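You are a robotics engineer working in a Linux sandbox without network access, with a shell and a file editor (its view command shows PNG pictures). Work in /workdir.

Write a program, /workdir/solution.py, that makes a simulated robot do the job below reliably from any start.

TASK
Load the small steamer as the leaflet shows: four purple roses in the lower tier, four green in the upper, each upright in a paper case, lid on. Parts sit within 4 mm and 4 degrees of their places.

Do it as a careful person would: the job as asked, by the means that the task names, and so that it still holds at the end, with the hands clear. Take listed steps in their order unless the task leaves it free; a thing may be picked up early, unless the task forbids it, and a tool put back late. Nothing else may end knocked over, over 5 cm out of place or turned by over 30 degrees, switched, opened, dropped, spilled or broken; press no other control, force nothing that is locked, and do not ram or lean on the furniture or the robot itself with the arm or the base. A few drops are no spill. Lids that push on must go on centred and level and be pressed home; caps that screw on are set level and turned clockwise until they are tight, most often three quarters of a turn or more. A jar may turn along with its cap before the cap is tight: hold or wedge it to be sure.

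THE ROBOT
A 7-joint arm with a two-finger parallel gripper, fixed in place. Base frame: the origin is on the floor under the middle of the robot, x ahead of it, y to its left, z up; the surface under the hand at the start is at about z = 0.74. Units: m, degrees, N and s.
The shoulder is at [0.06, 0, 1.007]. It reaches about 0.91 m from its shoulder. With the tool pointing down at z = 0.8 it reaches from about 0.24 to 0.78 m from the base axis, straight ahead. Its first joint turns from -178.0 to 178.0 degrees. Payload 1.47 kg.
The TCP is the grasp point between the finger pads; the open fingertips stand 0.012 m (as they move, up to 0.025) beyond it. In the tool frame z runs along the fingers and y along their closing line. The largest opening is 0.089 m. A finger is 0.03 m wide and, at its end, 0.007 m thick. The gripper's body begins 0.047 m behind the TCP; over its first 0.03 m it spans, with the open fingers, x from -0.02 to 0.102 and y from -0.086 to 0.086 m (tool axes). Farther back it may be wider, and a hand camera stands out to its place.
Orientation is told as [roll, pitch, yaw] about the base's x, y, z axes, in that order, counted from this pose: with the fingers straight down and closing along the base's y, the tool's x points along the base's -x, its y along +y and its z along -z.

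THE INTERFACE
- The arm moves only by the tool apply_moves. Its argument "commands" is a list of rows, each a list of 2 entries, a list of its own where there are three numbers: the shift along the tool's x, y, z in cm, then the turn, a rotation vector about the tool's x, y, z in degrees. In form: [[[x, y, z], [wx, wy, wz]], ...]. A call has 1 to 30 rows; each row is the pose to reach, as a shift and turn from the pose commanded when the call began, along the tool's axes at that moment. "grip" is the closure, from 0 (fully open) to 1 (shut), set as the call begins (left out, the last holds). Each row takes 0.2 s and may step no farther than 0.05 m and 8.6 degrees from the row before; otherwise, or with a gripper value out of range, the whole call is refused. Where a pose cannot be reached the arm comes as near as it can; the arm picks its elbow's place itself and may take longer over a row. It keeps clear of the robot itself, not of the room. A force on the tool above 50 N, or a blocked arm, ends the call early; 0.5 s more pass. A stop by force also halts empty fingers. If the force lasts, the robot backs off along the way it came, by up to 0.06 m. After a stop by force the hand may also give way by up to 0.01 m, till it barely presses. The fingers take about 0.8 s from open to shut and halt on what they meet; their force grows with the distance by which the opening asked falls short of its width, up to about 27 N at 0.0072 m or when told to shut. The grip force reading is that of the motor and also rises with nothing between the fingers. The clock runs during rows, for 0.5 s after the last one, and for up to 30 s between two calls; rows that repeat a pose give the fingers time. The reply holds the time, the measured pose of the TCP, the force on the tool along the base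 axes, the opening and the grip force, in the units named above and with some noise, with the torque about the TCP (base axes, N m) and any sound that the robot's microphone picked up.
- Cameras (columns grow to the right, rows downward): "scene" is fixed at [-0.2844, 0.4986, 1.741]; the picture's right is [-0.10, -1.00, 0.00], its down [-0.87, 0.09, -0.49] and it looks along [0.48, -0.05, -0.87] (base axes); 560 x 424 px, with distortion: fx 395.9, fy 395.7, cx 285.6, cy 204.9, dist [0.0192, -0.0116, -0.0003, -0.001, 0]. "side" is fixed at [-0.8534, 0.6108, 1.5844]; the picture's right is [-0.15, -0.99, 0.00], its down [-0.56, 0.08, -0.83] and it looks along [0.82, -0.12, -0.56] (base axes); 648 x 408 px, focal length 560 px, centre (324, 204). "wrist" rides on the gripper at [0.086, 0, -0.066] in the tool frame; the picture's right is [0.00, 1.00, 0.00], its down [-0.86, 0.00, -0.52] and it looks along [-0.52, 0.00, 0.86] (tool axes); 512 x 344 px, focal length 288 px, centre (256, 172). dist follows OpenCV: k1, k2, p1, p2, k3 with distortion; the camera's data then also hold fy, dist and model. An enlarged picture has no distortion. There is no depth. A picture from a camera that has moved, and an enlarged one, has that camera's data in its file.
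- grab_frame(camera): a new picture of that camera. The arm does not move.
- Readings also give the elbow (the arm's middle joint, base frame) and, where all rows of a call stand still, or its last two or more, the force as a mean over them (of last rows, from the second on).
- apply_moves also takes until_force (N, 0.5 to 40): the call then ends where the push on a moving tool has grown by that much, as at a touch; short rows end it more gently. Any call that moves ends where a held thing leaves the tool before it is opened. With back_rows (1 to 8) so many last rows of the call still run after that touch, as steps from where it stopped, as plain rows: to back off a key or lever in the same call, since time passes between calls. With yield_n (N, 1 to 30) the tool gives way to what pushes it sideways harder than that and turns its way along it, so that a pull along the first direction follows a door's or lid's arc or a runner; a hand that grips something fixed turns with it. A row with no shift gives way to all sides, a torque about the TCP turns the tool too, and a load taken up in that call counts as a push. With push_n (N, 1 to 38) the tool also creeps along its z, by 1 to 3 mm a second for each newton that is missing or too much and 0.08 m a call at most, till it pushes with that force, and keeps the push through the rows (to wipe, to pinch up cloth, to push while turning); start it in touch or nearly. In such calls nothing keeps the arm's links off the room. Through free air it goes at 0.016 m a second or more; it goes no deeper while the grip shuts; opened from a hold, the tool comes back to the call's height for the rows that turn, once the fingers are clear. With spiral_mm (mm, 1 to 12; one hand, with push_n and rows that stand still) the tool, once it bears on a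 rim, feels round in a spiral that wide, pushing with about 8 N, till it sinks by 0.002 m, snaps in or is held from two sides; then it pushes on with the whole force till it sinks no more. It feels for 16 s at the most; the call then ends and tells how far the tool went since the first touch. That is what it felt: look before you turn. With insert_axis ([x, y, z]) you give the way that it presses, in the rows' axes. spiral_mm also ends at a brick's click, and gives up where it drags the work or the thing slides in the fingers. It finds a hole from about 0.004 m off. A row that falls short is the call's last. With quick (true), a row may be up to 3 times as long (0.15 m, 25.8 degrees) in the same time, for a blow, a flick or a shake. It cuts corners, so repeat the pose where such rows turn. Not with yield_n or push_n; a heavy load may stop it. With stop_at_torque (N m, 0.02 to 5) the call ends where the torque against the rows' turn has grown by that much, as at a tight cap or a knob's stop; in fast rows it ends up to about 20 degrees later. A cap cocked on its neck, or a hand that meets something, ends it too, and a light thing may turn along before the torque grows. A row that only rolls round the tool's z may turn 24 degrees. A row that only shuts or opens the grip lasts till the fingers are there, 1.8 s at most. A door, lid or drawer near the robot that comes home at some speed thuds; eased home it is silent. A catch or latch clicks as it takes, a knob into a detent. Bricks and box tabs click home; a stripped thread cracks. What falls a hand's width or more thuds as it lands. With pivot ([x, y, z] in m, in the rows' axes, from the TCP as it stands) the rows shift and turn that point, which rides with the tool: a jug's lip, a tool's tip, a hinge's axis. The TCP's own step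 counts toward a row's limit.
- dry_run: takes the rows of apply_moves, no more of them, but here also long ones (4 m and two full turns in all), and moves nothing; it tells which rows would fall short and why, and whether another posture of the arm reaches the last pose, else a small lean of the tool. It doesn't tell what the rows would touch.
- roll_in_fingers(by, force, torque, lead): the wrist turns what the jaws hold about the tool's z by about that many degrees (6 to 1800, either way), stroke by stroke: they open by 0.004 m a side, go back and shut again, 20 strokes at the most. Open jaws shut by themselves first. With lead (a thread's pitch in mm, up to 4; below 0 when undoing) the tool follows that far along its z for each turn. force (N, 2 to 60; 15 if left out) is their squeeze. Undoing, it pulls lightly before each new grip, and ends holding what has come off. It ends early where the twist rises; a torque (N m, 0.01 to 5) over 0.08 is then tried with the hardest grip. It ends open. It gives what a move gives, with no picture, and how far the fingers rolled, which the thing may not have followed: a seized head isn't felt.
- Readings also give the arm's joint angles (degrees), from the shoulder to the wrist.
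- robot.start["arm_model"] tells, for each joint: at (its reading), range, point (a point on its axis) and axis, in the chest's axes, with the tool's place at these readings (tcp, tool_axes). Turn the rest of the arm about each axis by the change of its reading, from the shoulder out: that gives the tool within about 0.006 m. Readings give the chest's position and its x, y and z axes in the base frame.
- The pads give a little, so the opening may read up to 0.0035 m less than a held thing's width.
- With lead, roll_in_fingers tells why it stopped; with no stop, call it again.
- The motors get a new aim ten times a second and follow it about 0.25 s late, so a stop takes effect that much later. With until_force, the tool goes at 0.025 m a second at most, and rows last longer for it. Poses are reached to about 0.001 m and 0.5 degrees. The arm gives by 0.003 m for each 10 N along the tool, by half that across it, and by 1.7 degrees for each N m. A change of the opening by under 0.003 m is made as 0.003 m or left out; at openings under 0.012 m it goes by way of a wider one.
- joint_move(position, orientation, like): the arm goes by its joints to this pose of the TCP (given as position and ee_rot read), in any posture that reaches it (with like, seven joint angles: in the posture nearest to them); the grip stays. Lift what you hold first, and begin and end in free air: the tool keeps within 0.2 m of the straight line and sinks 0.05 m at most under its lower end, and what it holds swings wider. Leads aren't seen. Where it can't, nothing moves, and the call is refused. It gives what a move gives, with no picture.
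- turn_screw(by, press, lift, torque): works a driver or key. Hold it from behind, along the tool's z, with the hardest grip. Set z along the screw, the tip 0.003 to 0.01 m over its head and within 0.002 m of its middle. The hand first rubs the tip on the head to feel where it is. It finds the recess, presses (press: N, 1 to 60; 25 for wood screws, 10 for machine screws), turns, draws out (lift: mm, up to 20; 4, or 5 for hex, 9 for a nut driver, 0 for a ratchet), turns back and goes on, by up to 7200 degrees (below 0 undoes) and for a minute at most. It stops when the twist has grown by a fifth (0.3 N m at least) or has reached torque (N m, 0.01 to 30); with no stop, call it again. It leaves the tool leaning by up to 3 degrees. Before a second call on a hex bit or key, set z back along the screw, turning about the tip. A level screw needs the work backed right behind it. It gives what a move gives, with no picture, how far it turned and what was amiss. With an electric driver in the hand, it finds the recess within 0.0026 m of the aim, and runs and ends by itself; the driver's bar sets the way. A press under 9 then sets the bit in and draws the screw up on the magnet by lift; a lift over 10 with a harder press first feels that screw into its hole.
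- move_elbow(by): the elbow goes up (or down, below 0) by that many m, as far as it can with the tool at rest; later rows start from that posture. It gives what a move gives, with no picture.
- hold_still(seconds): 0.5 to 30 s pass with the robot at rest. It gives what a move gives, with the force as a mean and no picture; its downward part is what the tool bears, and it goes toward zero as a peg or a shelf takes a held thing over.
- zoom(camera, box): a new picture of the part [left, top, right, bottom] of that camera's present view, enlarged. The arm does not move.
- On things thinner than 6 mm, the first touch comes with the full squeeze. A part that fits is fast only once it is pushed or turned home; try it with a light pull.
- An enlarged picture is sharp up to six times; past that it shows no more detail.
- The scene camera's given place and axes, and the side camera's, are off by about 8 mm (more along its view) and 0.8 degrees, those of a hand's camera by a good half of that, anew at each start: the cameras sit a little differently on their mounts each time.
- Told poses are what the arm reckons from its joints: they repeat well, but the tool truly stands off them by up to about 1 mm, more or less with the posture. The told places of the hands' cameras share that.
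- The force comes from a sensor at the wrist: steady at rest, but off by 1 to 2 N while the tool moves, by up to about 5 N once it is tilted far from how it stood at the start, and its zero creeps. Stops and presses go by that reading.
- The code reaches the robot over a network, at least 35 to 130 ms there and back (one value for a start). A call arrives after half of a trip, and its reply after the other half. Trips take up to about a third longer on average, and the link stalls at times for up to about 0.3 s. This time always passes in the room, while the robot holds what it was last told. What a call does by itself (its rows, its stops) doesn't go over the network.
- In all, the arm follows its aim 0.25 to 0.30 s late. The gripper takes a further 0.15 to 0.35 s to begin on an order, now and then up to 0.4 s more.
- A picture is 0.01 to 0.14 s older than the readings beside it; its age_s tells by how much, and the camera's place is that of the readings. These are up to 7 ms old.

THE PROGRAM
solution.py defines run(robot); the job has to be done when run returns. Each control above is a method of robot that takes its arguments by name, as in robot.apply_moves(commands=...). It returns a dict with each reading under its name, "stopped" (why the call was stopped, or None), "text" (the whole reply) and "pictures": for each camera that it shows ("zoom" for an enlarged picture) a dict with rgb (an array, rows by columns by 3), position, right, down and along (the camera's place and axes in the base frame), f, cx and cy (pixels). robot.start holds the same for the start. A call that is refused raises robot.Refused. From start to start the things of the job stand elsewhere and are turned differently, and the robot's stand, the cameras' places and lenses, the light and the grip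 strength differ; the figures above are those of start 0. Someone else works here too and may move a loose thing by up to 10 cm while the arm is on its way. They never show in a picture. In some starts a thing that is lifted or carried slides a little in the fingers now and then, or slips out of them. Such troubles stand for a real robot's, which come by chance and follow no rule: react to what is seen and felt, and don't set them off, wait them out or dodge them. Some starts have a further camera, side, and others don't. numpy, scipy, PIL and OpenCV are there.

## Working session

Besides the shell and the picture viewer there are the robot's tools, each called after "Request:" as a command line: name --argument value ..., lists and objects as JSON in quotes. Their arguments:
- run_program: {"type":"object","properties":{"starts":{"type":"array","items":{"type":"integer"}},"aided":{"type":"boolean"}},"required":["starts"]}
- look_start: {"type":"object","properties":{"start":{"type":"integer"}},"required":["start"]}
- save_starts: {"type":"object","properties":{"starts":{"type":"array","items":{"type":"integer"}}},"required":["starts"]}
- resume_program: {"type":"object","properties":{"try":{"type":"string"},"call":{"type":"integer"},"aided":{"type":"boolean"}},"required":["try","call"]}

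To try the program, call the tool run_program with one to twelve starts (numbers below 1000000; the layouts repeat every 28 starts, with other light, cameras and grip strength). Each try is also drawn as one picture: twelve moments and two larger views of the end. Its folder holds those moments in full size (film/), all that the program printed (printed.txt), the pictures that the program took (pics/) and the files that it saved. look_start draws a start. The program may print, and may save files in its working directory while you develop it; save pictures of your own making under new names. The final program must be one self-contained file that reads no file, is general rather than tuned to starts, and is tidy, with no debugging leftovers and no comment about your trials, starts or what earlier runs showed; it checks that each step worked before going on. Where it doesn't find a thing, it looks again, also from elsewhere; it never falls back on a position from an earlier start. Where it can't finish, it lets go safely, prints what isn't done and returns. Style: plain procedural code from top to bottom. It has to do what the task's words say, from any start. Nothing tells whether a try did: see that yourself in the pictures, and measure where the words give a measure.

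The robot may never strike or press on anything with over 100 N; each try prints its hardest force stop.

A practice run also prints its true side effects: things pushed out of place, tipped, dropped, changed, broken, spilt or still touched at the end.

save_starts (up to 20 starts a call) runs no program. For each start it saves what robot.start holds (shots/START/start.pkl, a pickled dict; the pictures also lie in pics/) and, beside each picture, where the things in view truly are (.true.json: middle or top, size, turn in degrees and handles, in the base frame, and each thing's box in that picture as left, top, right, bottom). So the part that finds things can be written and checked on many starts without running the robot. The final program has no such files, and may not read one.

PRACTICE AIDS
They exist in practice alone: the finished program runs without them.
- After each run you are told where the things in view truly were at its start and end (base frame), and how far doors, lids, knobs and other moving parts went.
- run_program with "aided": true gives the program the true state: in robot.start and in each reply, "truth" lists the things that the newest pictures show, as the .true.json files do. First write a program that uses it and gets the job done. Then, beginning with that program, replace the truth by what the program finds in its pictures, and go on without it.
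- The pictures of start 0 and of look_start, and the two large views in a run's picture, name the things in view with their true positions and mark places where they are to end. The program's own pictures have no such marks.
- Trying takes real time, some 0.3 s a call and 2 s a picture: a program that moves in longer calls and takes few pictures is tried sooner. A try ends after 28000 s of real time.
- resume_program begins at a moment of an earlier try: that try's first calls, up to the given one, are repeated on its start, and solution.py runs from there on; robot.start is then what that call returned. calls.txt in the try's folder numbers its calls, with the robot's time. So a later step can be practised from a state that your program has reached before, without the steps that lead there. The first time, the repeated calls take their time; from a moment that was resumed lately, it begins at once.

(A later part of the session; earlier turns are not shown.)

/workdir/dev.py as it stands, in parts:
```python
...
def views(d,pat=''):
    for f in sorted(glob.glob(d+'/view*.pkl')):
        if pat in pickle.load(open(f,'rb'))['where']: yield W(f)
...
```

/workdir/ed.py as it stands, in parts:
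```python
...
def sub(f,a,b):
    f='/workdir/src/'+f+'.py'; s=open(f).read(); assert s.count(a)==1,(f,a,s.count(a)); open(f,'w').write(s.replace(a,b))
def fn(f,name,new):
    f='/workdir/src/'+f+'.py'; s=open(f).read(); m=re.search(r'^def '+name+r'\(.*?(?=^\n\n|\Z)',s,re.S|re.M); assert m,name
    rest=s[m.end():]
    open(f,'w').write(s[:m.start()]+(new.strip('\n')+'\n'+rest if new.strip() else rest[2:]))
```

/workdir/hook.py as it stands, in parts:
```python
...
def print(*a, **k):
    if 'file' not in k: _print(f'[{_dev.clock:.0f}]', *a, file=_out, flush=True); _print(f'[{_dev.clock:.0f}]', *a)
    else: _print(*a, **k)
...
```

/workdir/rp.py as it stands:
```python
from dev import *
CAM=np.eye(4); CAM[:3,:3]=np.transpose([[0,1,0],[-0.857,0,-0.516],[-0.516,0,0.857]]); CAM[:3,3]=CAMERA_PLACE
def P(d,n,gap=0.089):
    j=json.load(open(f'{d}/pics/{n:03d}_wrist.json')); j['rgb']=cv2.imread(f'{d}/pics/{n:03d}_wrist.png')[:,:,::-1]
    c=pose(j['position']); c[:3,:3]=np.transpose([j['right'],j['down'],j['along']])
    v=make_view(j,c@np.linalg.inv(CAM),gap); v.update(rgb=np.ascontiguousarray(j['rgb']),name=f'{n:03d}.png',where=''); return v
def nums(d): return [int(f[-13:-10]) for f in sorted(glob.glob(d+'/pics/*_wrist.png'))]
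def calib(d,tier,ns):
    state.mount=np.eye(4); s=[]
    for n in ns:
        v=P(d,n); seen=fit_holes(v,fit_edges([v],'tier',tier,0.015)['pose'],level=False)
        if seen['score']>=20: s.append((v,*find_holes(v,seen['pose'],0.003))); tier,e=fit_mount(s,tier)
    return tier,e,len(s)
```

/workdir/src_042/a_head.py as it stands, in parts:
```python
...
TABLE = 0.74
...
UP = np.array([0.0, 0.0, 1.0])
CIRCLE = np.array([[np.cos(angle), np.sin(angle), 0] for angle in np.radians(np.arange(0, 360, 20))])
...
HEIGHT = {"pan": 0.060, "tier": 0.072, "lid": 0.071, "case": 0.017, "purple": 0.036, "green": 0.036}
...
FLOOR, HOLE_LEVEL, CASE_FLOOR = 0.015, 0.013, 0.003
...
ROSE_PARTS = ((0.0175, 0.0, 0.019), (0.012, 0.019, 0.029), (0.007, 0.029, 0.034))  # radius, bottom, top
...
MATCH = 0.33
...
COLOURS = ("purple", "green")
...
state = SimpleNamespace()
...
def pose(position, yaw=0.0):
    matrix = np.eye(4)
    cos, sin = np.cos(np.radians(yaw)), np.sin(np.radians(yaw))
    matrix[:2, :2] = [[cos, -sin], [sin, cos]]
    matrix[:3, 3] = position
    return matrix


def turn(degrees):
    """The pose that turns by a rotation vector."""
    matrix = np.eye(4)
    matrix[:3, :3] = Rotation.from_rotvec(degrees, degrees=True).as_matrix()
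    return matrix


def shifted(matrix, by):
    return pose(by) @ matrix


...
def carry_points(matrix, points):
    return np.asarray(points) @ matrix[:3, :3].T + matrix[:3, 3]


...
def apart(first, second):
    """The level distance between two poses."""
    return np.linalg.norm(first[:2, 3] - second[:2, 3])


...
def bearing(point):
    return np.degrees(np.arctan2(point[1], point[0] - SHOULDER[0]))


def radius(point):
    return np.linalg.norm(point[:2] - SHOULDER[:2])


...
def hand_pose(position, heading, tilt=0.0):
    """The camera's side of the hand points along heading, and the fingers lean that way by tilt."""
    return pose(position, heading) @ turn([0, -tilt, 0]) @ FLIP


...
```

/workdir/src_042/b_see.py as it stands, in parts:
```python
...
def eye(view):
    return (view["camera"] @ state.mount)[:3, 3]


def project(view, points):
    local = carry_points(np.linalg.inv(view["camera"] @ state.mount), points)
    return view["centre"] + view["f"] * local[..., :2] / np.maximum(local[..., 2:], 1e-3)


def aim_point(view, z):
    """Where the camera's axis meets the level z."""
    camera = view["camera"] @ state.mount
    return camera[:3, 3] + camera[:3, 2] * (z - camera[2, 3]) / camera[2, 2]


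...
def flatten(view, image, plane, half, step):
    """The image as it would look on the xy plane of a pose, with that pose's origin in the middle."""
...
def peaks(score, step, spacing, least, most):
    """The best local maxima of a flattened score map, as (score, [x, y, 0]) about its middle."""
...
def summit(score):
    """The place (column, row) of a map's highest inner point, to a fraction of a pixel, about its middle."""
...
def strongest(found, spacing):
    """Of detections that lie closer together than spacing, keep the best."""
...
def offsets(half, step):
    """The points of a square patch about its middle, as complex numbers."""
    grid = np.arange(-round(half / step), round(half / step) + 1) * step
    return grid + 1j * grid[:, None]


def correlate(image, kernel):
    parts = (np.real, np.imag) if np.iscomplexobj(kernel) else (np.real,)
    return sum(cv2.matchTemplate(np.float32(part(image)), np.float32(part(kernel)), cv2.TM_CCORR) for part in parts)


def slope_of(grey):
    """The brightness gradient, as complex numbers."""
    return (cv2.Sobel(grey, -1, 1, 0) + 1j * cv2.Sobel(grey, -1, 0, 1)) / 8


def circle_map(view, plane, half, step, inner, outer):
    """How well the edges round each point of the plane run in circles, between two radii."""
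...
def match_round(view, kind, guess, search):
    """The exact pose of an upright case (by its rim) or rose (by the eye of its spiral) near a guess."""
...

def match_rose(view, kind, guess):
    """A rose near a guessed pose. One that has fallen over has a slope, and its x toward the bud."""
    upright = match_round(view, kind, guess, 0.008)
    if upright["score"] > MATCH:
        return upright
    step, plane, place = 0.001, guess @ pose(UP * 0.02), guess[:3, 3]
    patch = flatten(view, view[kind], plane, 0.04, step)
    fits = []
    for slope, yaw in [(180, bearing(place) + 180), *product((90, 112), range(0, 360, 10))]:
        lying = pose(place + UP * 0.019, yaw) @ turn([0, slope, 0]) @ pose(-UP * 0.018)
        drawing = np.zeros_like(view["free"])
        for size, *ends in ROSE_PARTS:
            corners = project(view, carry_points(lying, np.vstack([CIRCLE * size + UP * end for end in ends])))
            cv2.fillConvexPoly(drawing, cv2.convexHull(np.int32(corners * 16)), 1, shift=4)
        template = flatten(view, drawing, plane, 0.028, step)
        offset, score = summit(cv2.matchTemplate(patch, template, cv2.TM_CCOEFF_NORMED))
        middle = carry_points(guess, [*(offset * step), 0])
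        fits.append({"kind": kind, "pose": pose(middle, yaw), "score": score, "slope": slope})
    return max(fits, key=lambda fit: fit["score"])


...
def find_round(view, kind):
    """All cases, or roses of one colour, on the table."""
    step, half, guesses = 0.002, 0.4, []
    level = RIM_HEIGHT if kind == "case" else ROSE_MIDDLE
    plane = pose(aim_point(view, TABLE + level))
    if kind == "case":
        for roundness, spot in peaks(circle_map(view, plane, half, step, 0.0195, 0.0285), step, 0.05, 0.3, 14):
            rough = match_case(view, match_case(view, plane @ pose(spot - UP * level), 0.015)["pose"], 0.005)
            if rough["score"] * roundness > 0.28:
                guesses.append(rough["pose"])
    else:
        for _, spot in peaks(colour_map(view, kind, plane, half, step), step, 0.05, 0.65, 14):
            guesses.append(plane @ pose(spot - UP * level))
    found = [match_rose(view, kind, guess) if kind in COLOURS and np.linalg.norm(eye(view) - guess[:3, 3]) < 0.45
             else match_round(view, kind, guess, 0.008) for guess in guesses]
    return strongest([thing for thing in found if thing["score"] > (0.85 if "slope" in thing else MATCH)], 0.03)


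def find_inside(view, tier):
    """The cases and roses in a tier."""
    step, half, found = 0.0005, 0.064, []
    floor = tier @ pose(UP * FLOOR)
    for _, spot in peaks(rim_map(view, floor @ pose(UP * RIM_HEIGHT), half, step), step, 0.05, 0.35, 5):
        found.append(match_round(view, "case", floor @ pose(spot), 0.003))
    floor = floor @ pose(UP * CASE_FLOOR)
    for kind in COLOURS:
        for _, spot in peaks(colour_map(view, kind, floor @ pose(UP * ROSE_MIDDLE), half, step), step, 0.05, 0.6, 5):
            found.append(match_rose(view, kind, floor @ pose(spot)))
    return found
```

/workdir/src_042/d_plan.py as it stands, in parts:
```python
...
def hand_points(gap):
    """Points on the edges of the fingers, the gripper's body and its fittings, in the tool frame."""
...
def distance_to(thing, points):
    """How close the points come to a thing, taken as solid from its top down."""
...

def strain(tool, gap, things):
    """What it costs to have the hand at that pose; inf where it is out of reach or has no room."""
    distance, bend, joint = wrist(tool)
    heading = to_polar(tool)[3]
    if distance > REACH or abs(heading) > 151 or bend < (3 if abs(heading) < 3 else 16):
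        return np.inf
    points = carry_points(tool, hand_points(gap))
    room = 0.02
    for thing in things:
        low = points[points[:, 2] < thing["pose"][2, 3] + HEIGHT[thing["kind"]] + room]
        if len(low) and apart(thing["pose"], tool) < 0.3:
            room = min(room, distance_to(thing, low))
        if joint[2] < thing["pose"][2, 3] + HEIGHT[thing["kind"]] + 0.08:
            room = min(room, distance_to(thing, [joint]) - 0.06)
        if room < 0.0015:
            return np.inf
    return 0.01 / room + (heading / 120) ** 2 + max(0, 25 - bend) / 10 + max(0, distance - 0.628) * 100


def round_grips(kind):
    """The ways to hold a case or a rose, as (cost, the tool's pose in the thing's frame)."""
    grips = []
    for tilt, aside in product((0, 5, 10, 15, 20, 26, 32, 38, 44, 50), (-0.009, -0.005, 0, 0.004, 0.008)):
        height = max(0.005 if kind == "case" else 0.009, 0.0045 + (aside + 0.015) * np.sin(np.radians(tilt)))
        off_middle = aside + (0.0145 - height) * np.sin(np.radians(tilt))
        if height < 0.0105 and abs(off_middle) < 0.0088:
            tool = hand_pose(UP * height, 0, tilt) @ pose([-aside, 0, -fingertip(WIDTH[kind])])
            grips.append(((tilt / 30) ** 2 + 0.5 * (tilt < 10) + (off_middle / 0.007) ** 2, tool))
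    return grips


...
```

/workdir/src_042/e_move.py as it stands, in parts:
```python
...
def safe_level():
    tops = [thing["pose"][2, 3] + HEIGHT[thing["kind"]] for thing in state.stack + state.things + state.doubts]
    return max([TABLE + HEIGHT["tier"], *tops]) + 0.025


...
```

View /workdir/v/t.png

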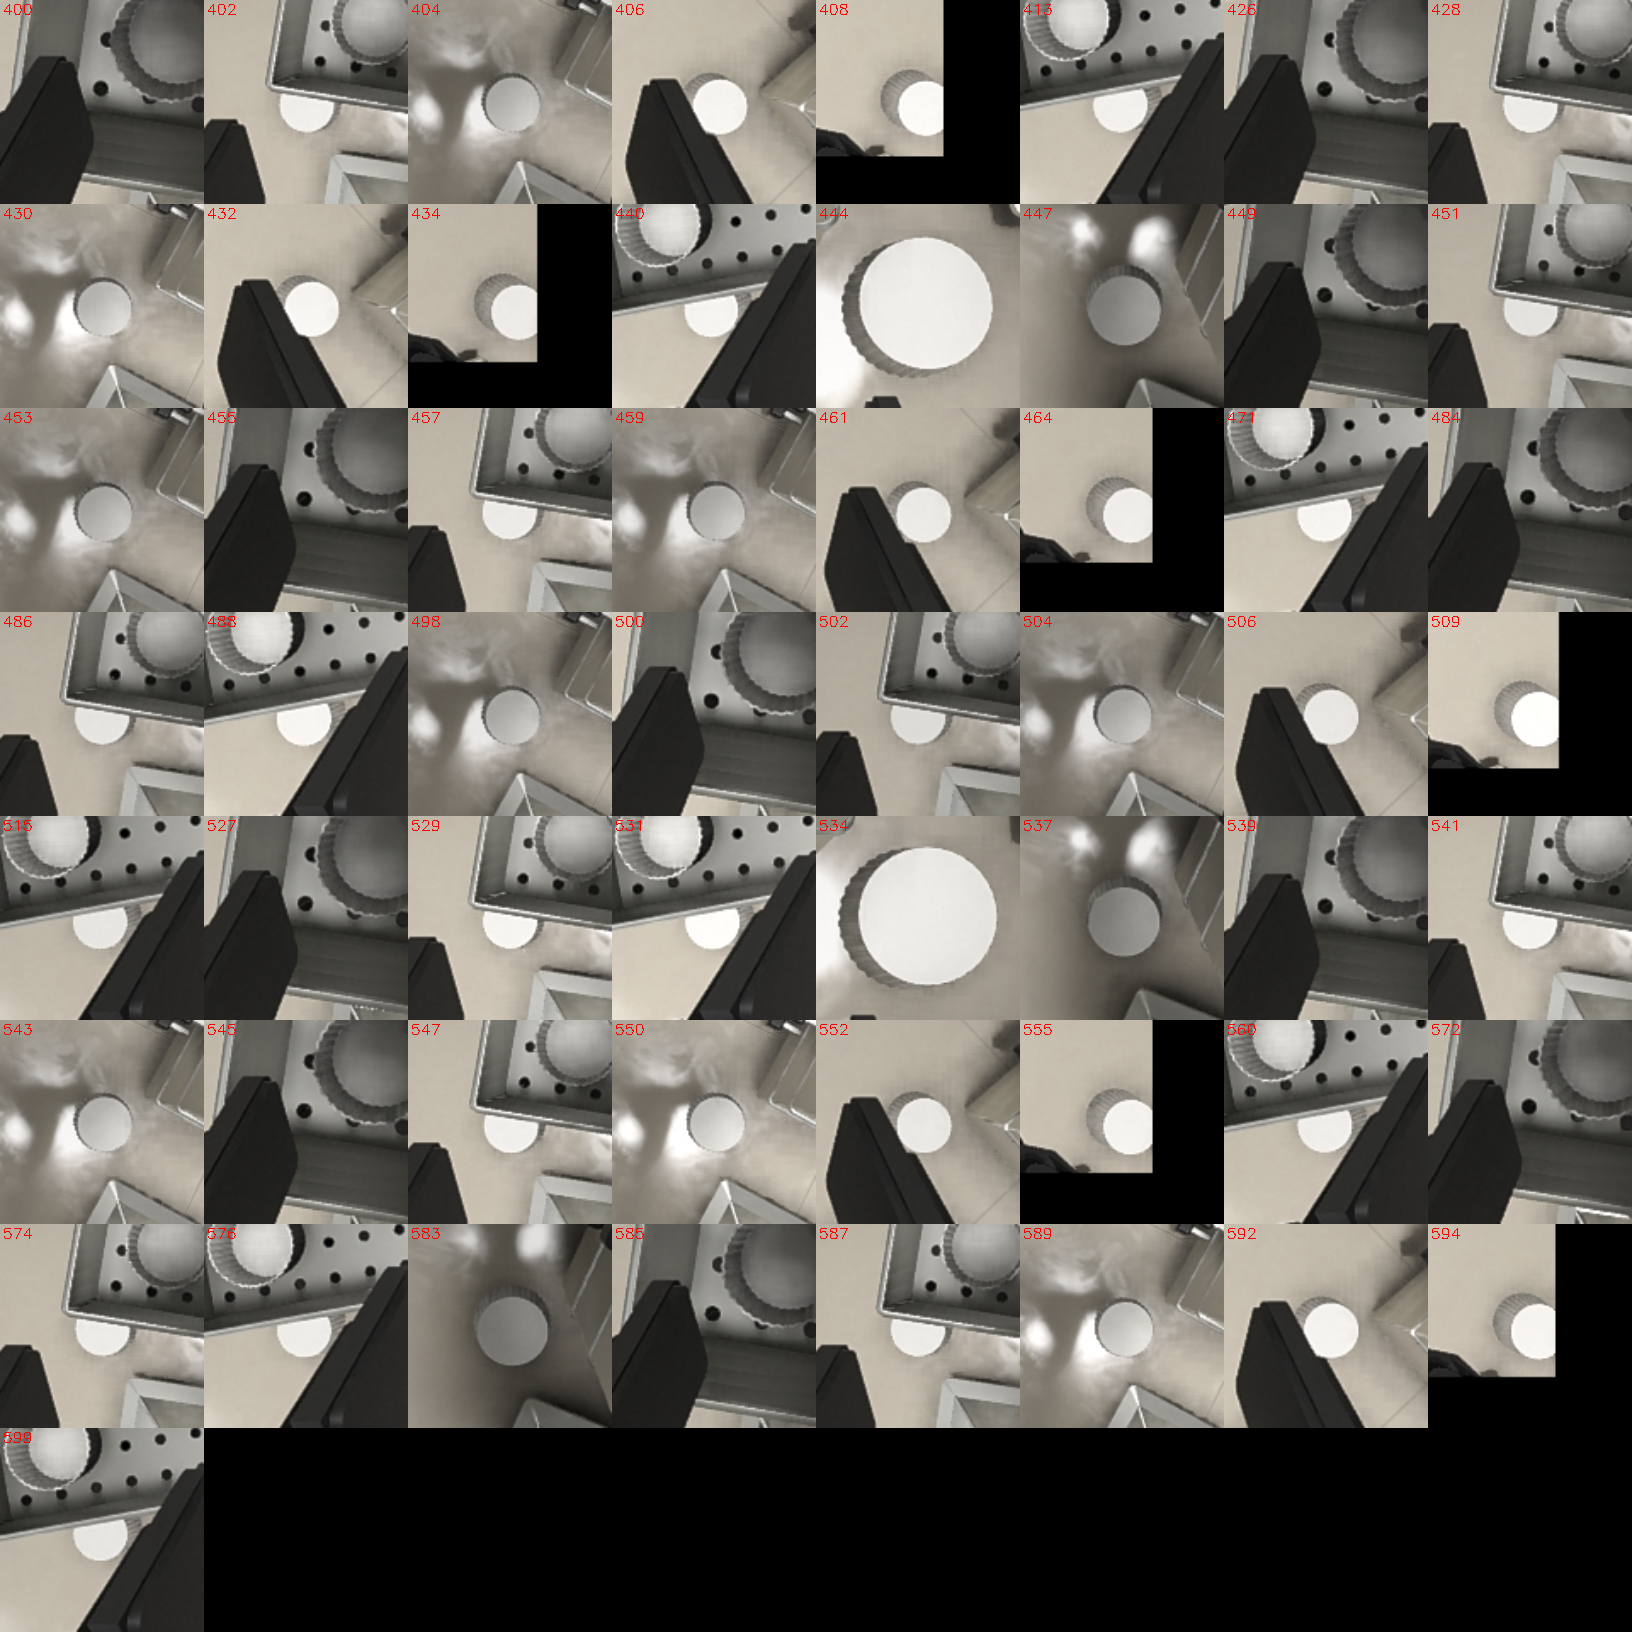

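```bash
cd /workdir && cat > x8.py <<'E'
from rp import *
d='runs/044_start107'; N=nums(d); state.mount=np.eye(4)
calib(d,pose([0.631,0.324,0.74],92),N[2:8])
C=pose([0.543,0.176,0.74])
for n in (444,447,534,537,583,404,430,461):
    v=P(d,n); out=[]
    for r in (0.021,0.022,0.0225,0.023,0.0235,0.024,0.025):
        o,s=summit(circle_map(v,C@pose(UP*0.017),0.01,0.001,r-0.001,r+0.001)); out.append(f'{s:.2f}')
    o,s=summit(circle_map(v,C@pose(UP*0.017),0.01,0.001,0.022,0.024))
    g=flatten(v,v['grey'],C@pose([*o*0.001,0.017]),0.035,0.0005); R=abs(offsets(0.035,0.0005))
    print(n,round(np.linalg.norm(eye(v)-C[:3,3]),2),out,o,'prof',np.array([g[abs(R-r)<0.0004].mean() for r in np.arange(0.018,0.031,0.001)]),'std',g[R<0.019].std().round(3))
E
python x8.py; grep -n "def correlate" -A4 src/b_see.py | head -3; cat t9.py | head -30
```

```text
444 0.2 ['0.46', '0.61', '0.87', '0.95', '0.98', '0.97', '0.81'] [-0.11 -0.81] prof [5.49 5.49 5.49 5.48 5.48 5.5  5.15 4.9  4.94 4.96 4.98 5.01 5.07] std 0.01
447 0.36 ['0.43', '0.50', '0.75', '0.87', '0.94', '0.95', '0.86'] [ 0.15 -0.06] prof [4.98 4.98 4.98 4.98 4.99 4.98 4.77 4.51 4.47 4.49 4.51 4.53 4.56] std 0.073
534 0.2 ['0.46', '0.59', '0.86', '0.94', '0.98', '0.97', '0.82'] [ 0.02 -0.8 ] prof [5.48 5.47 5.47 5.47 5.47 5.48 5.14 4.87 4.89 4.9  4.92 4.95 5.  ] std 0.01
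537 0.36 ['0.43', '0.51', '0.76', '0.88', '0.95', '0.95', '0.83'] [ 0.35 -0.11] prof [4.96 4.96 4.96 4.96 4.97 4.97 4.72 4.43 4.41 4.45 4.47 4.49 4.52] std 0.066
583 0.36 ['0.44', '0.52', '0.77', '0.89', '0.96', '0.97', '0.88'] [ 0.29 -0.06] prof [4.87 4.86 4.86 4.87 4.88 4.88 4.65 4.35 4.3  4.33 4.34 4.35 4.37] std 0.053
404 0.46 ['0.44', '0.52', '0.72', '0.80', '0.81', '0.79', '0.75'] [ 0.17 -0.64] prof [5.25 5.25 5.25 5.26 5.27 5.23 5.05 4.89 4.89 4.98 5.06 5.12 5.13] std 0.055
430 0.46 ['0.44', '0.51', '0.67', '0.75', '0.78', '0.76', '0.73'] [ 0.35 -0.53] prof [5.31 5.31 5.31 5.32 5.33 5.3  5.12 4.95 4.96 5.05 5.12 5.18 5.19] std 0.057
461 0.52 ['0.43', '0.49', '0.55', '0.58', '0.58', '0.58', '0.55'] [ 0.97 -0.04] prof [5.48 5.48 5.48 5.49 5.48 5.39 5.25 5.12 5.04 5.   4.95 4.88 4.81] std 0.006
85:def correlate(image, kernel):
86-    parts = (np.real, np.imag) if np.iscomplexobj(kernel) else (np.real,)
87-    return sum(cv2.matchTemplate(np.float32(part(image)), np.float32(part(kernel)), cv2.TM_CCORR) for part in parts)
from dev import *
from collections import Counter
C=Counter(); sc=[]
for d in sorted(glob.glob('runs/027*'))+sorted(glob.glob('runs/025*')):
    for v in views(d,'search'):
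        if not hasattr(state,'white') or np.allclose(state.mount,np.eye(4)): continue
        for k in COLOURS:
            for t in find_round(v,k):
                tr=[x for x in v['truth'] if k in x['name'] and np.linalg.norm(x['centre'][:2]-t['pose'][:2,3])<0.03]
                C[('slope' in t,bool(tr),k)]+=1
                if 'slope' in t: sc.append((t['score'],np.linalg.norm(eye(v)-t['pose'][:3,3]),sample(v['free'],project(v,carry_points(t['pose'],CIRCLE*0.025+UP*0.02))).mean()))
    for v in views(d,'inspect'):
        for t in find_inside(v,fit_holes(v,state.stack[-1]['pose'])['pose']):
            if t['kind']!='case': C['in','slope' in t,t['score']>MATCH]+=1
print(C); print(np.array(sc).T)
```

```bash
cd /workdir && cat > x8.py <<'E'
from rp import *
def upturned_map(view, plane, half, step):
    spot = offsets(0.026, step)
    half += spot.real.max()
    slope = slope_of(flatten(view, view["grey"], plane, half, step))
    slope *= flatten(view, view["free"], plane, half, step) / np.hypot(abs(slope), 40 * step)
    ring, disc = abs(abs(spot) - 0.024) < 0.001, abs(spot) < 0.02
    return -correlate(slope, ring * np.exp(1j * np.angle(spot)) / ring.sum()) - correlate(abs(slope), disc / disc.sum())
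if __name__=='__main__':
    d='runs/044_start107'; N=nums(d); state.mount=np.eye(4)
    calib(d,pose([0.631,0.324,0.74],92),N[2:8])
    C=pose([0.543,0.176,0.74])
    for n in (444,447,534,537,583,404,430,461,406,408,402):
        v=P(d,n); o,s=summit(upturned_map(v,C@pose(UP*0.017),0.01,0.001)); print(n,round(float(s),2),o,end=' | ')
    print(); top=[]
    for d in sorted(glob.glob('runs/041*'))[:8]:
        for k,v in enumerate(views(d)):
            w=v['where']
            if not('search' in w or 'inspect' in w or 'look_again' in w) or np.allclose(state.mount,np.eye(4)): continue
            z=state.stack[-1]['pose'][2,3]+FLOOR if 'inspect' in w else TABLE
            pl=pose(aim_point(v,z+0.017))
            for s,sp in peaks(upturned_map(v,pl,0.07 if 'inspect' in w else 0.3,0.001),0.001,0.03,0.3,4):
                g=pl@pose(sp-UP*0.017); top.append((round(float(s),2),round(float(match_round(v,'case',g,0.008)['score']),2),round(np.linalg.norm(eye(v)-g[:3,3]),2),v['name'][9:],w[-18:],g[:2,3].round(2).tolist()))
    top.sort(reverse=True); print(len(top))
    for t in top[:6]: print(t)
    print('--- no rim'); 
    for t in [t for t in top if t[1]<MATCH][:10]: print(t)
E
timeout 560 python x8.py
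```

```text
444 0.91 [ 0.04 -0.78] | 447 0.77 [ 0.26 -0.1 ] | 534 0.91 [ 0.2  -0.77] | 537 0.79 [ 0.42 -0.19] | 583 0.81 [ 0.4  -0.25] | 404 0.65 [ 0.59 -0.17] | 430 0.65 [ 0.69 -0.08] | 461 0.53 [ 0.03 -0.41] | 406 0.49 [-0.02 -0.22] | 408 0.66 [-0.7  -0.15] | 402 0.36 [-0.2  -0.88] | 
52
(0.45, 0.1, np.float64(0.44), 'start81/view007.pkl', 'search', [0.29, 0.45])
(0.43, 0.67, np.float64(0.48), 'start78/view010.pkl', 'search', [0.46, 0.12])
(0.43, 0.67, np.float64(0.45), 'start78/view023.pkl', 'search', [0.46, 0.11])
(0.42, 0.33, np.float64(0.53), 'start78/view022.pkl', 'search', [0.36, 0.16])
(0.41, 0.65, np.float64(0.47), 'start74/view012.pkl', 'search', [0.26, 0.48])
(0.4, 0.7, np.float64(0.47), 'start76/view011.pkl', 'search', [0.37, 0.32])
--- no rim
(0.45, 0.1, np.float64(0.44), 'start81/view007.pkl', 'search', [0.29, 0.45])
(0.39, 0.11, np.float64(0.44), 'start76/view010.pkl', 'search', [0.49, 0.28])
(0.39, 0.1, np.float64(0.46), 'start66/view029.pkl', 'search', [0.31, 0.53])
(0.37, 0.11, np.float64(0.45), 'start66/view017.pkl', 'search', [0.48, 0.27])
(0.37, 0.1, np.float64(0.46), 'start66/view026.pkl', 'search', [0.68, -0.03])
(0.37, 0.07, np.float64(0.45), 'start78/view009.pkl', 'search', [0.58, 0.05])
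(0.36, 0.14, np.float64(0.45), 'start74/view011.pkl', 'search', [0.33, 0.43])
(0.35, 0.11, np.float64(0.45), 'start76/view021.pkl', 'search', [0.49, 0.43])
(0.34, 0.09, np.float64(0.43), 'start66/view031.pkl', 'search', [0.47, 0.24])
(0.34, 0.08, np.float64(0.47), 'start81/view010.pkl', 'search', [0.63, 0.41])
```

```bash
cd /workdir && cat ed.py && python - <<'E'
from ed import *
# ---- vision
fn('b_see','match_rose','''def find_upturned(view, floor, half):
    """Cases that lie upside down round a pose, by their bottoms: plain discs, brighter than the wall round them."""
    step, plane = 0.001, floor @ pose(UP * HEIGHT["case"])
    spot = offsets(0.026, step)
    half += spot.real.max()
    slope = slope_of(flatten(view, view["grey"], plane, half, step))
    slope *= flatten(view, view["free"], plane, half, step) / np.hypot(abs(slope), 0.04)
    ring, disc = abs(abs(spot) - 0.024) < step, abs(spot) < 0.02
    scores = -correlate(slope, ring * np.exp(1j * np.angle(spot)) / ring.sum()) - correlate(abs(slope), disc / disc.sum())
    return [{"kind": "case", "pose": floor @ pose(place), "score": score, "slope": 180}
            for score, place in peaks(scores, step, 0.04, 0.55, 4)]


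def match_any_way(view, kind, guess):
    """A case or rose near a guessed pose. One that has fallen over has a slope, and a rose its x toward the bud."""
    upright = match_round(view, kind, guess, 0.008)
    if upright["score"] > MATCH:
        return upright
    if kind == "case":
        return (find_upturned(view, guess, 0.012) + [upright])[0]
    step, plane, place = 0.001, guess @ pose(UP * 0.02), guess[:3, 3]
    patch = flatten(view, view[kind], plane, 0.04, step)
    fits = []
    for slope, yaw in [(180, bearing(place) + 180), *product((90, 112), range(0, 360, 10))]:
        lying = pose(place + UP * 0.019, yaw) @ turn([0, slope, 0]) @ pose(-UP * 0.018)
        drawing = np.zeros_like(view["free"])
        for size, *ends in ROSE_PARTS:
            corners = project(view, carry_points(lying, np.vstack([CIRCLE * size + UP * end for end in ends])))
            cv2.fillConvexPoly(drawing, cv2.convexHull(np.int32(corners * 16)), 1, shift=4)
        template = flatten(view, drawing, plane, 0.028, step)
        offset, score = summit(cv2.matchTemplate(patch, template, cv2.TM_CCOEFF_NORMED))
        middle = carry_points(guess, [*(offset * step), 0])
        fits.append({"kind": kind, "pose": pose(middle, yaw), "score": score, "slope": slope})
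    return max(fits, key=lambda fit: fit["score"])
''')
sub('b_see','''    found = [match_rose(view, kind, guess) if kind in COLOURS and np.linalg.norm(eye(view) - guess[:3, 3]) < 0.45
             else match_round(view, kind, guess, 0.008) for guess in guesses]
    return strongest([thing for thing in found if thing["score"] > (0.85 if "slope" in thing else MATCH)], 0.03)
''','''    found = [match_any_way(view, kind, guess) if kind in COLOURS and np.linalg.norm(eye(view) - guess[:3, 3]) < 0.45
             else match_round(view, kind, guess, 0.008) for guess in guesses]
    found = [thing for thing in found if thing["score"] > (0.85 if "slope" in thing else MATCH)]
    if kind == "case":
        found += find_upturned(view, plane @ pose(-UP * level), 0.3)
    return strongest(found, 0.03)
''')
sub('b_see','''    floor = floor @ pose(UP * CASE_FLOOR)
''','''    found = strongest(found + find_upturned(view, floor, half), 0.02)
    floor = floor @ pose(UP * CASE_FLOOR)
''')
sub('b_see','found.append(match_rose(view, kind, floor @ pose(spot)))','found.append(match_any_way(view, kind, floor @ pose(spot)))')

# ---- room
sub('d_plan','''def strain(tool, gap, things):''','''def top_of(thing):
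    return thing["pose"][2, 3] + HEIGHT[thing["kind"]]


def openness(point, things):
    """How well the hand can work at a point: well clear of things, the more so of tall ones, and within easy reach."""
    room = [distance_to(thing, [point]) - (top_of(thing) - point[2]) / 2 for thing in things]
    return min([0.06, *room]) - 0.1 * abs(radius(point) - 0.55)


def strain(tool, gap, things):''')
sub('d_plan','points[:, 2] < thing["pose"][2, 3] + HEIGHT[thing["kind"]] + room]','points[:, 2] < top_of(thing) + room]')
sub('d_plan','joint[2] < thing["pose"][2, 3] + HEIGHT[thing["kind"]] + 0.08','joint[2] < top_of(thing) + 0.08')
sub('d_plan','''def round_grips(kind):''','''def clear_of(level, tool, gap):
    """The hand's pose, lifted where a part of the hand would be lower than a level."""
    return shifted(tool, UP * max(0, level - carry_points(tool, hand_points(gap))[:, 2].min()))


def novelty_cost(tool):
    """A hand pose that has been tried at about that place before costs more."""
    return sum(apart(tool, other) < 0.03 and np.linalg.norm(tool - other) < 0.3 for other in state.tried)


def round_grips(kind):''')
sub('e_move','''    tops = [thing["pose"][2, 3] + HEIGHT[thing["kind"]] for thing in state.stack + state.things + state.doubts]
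    return max([TABLE + HEIGHT["tier"], *tops]) + 0.025
''','''    return max([TABLE + HEIGHT["tier"], *map(top_of, state.stack + state.things + state.doubts)]) + 0.025
''')
E
grep -n "match_rose" src/*.py; python - <<'E'
import sys; sys.path.insert(0,'/workdir')
import os; os.chdir('/workdir')
from dev import *
v=[v for v in views('runs/041_start66','inspect')][12]
around=state.things+state.stack+state.inside
t=time.time()
for k in range(300): strain(hand_pose([0.5,0.1,0.77],10,10),0.0,around)
print((time.time()-t)/300,len(around),len(hand_points(0.0)))
E
```

```text
import re
def sub(f,a,b):
    f='/workdir/src/'+f+'.py'; s=open(f).read(); assert s.count(a)==1,(f,a,s.count(a)); open(f,'w').write(s.replace(a,b))
def fn(f,name,new):
    f='/workdir/src/'+f+'.py'; s=open(f).read(); m=re.search(r'^def '+name+r'\(.*?(?=^\n\n|\Z)',s,re.S|re.M); assert m,name
    rest=s[m.end():]
    open(f,'w').write(s[:m.start()]+(new.strip('\n')+'\n'+rest if new.strip() else rest[2:]))
src/f_job.py:369:    rose.update(match_rose(look_at(rose["pose"][:3, 3] + UP * 0.02, distance=0.2), rose["kind"], rose["pose"]))
0.0003202342987060547 12 1872
```

```bash
cd /workdir && ls && wc -l src/* && cat build.sh && cat ed.py
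```

```text
L
__pycache__
acc.py
build.sh
crops.py
dev.py
dr.py
e1.py
e2.py
e3.py
ed.py
exp.py
f42.py
fin.py
gapv.py
geo.py
geo2.py
geo3.py
grips.py
hm.py
hook.py
land.py
lay.py
leaf.py
lib0.py
m3.pk
mont.py
pics
pv.py
ra.py
rb.py
rp.py
runs
seat.py
short.py
shots
show.py
sm.py
solution.py
src
src_025
src_029
src_038
src_041
src_042
start0
t1.py
t2.py
t3.py
t4.py
t5.py
t6.py
t7.py
t8.py
t9.py
tile.py
tri.py
v
x1.py
x2.py
x3.py
x4.py
x5.py
x6.py
x7.py
x8.py
  144 src/a_head.py
  240 src/b_see.py
  167 src/c_sq.py
  130 src/d_plan.py
  284 src/e_move.py
  519 src/f_job.py
 1484 total
#!/bin/bash
cd /workdir; cat src/*.py > solution.py; [ "$1" = clean ] || cat hook.py >> solution.py; python -m py_compile solution.py; wc -l solution.py
import re
def sub(f,a,b):
    f='/workdir/src/'+f+'.py'; s=open(f).read(); assert s.count(a)==1,(f,a,s.count(a)); open(f,'w').write(s.replace(a,b))
def fn(f,name,new):
    f='/workdir/src/'+f+'.py'; s=open(f).read(); m=re.search(r'^def '+name+r'\(.*?(?=^\n\n|\Z)',s,re.S|re.M); assert m,name
    rest=s[m.end():]
    open(f,'w').write(s[:m.start()]+(new.strip('\n')+'\n'+rest if new.strip() else rest[2:]))
```

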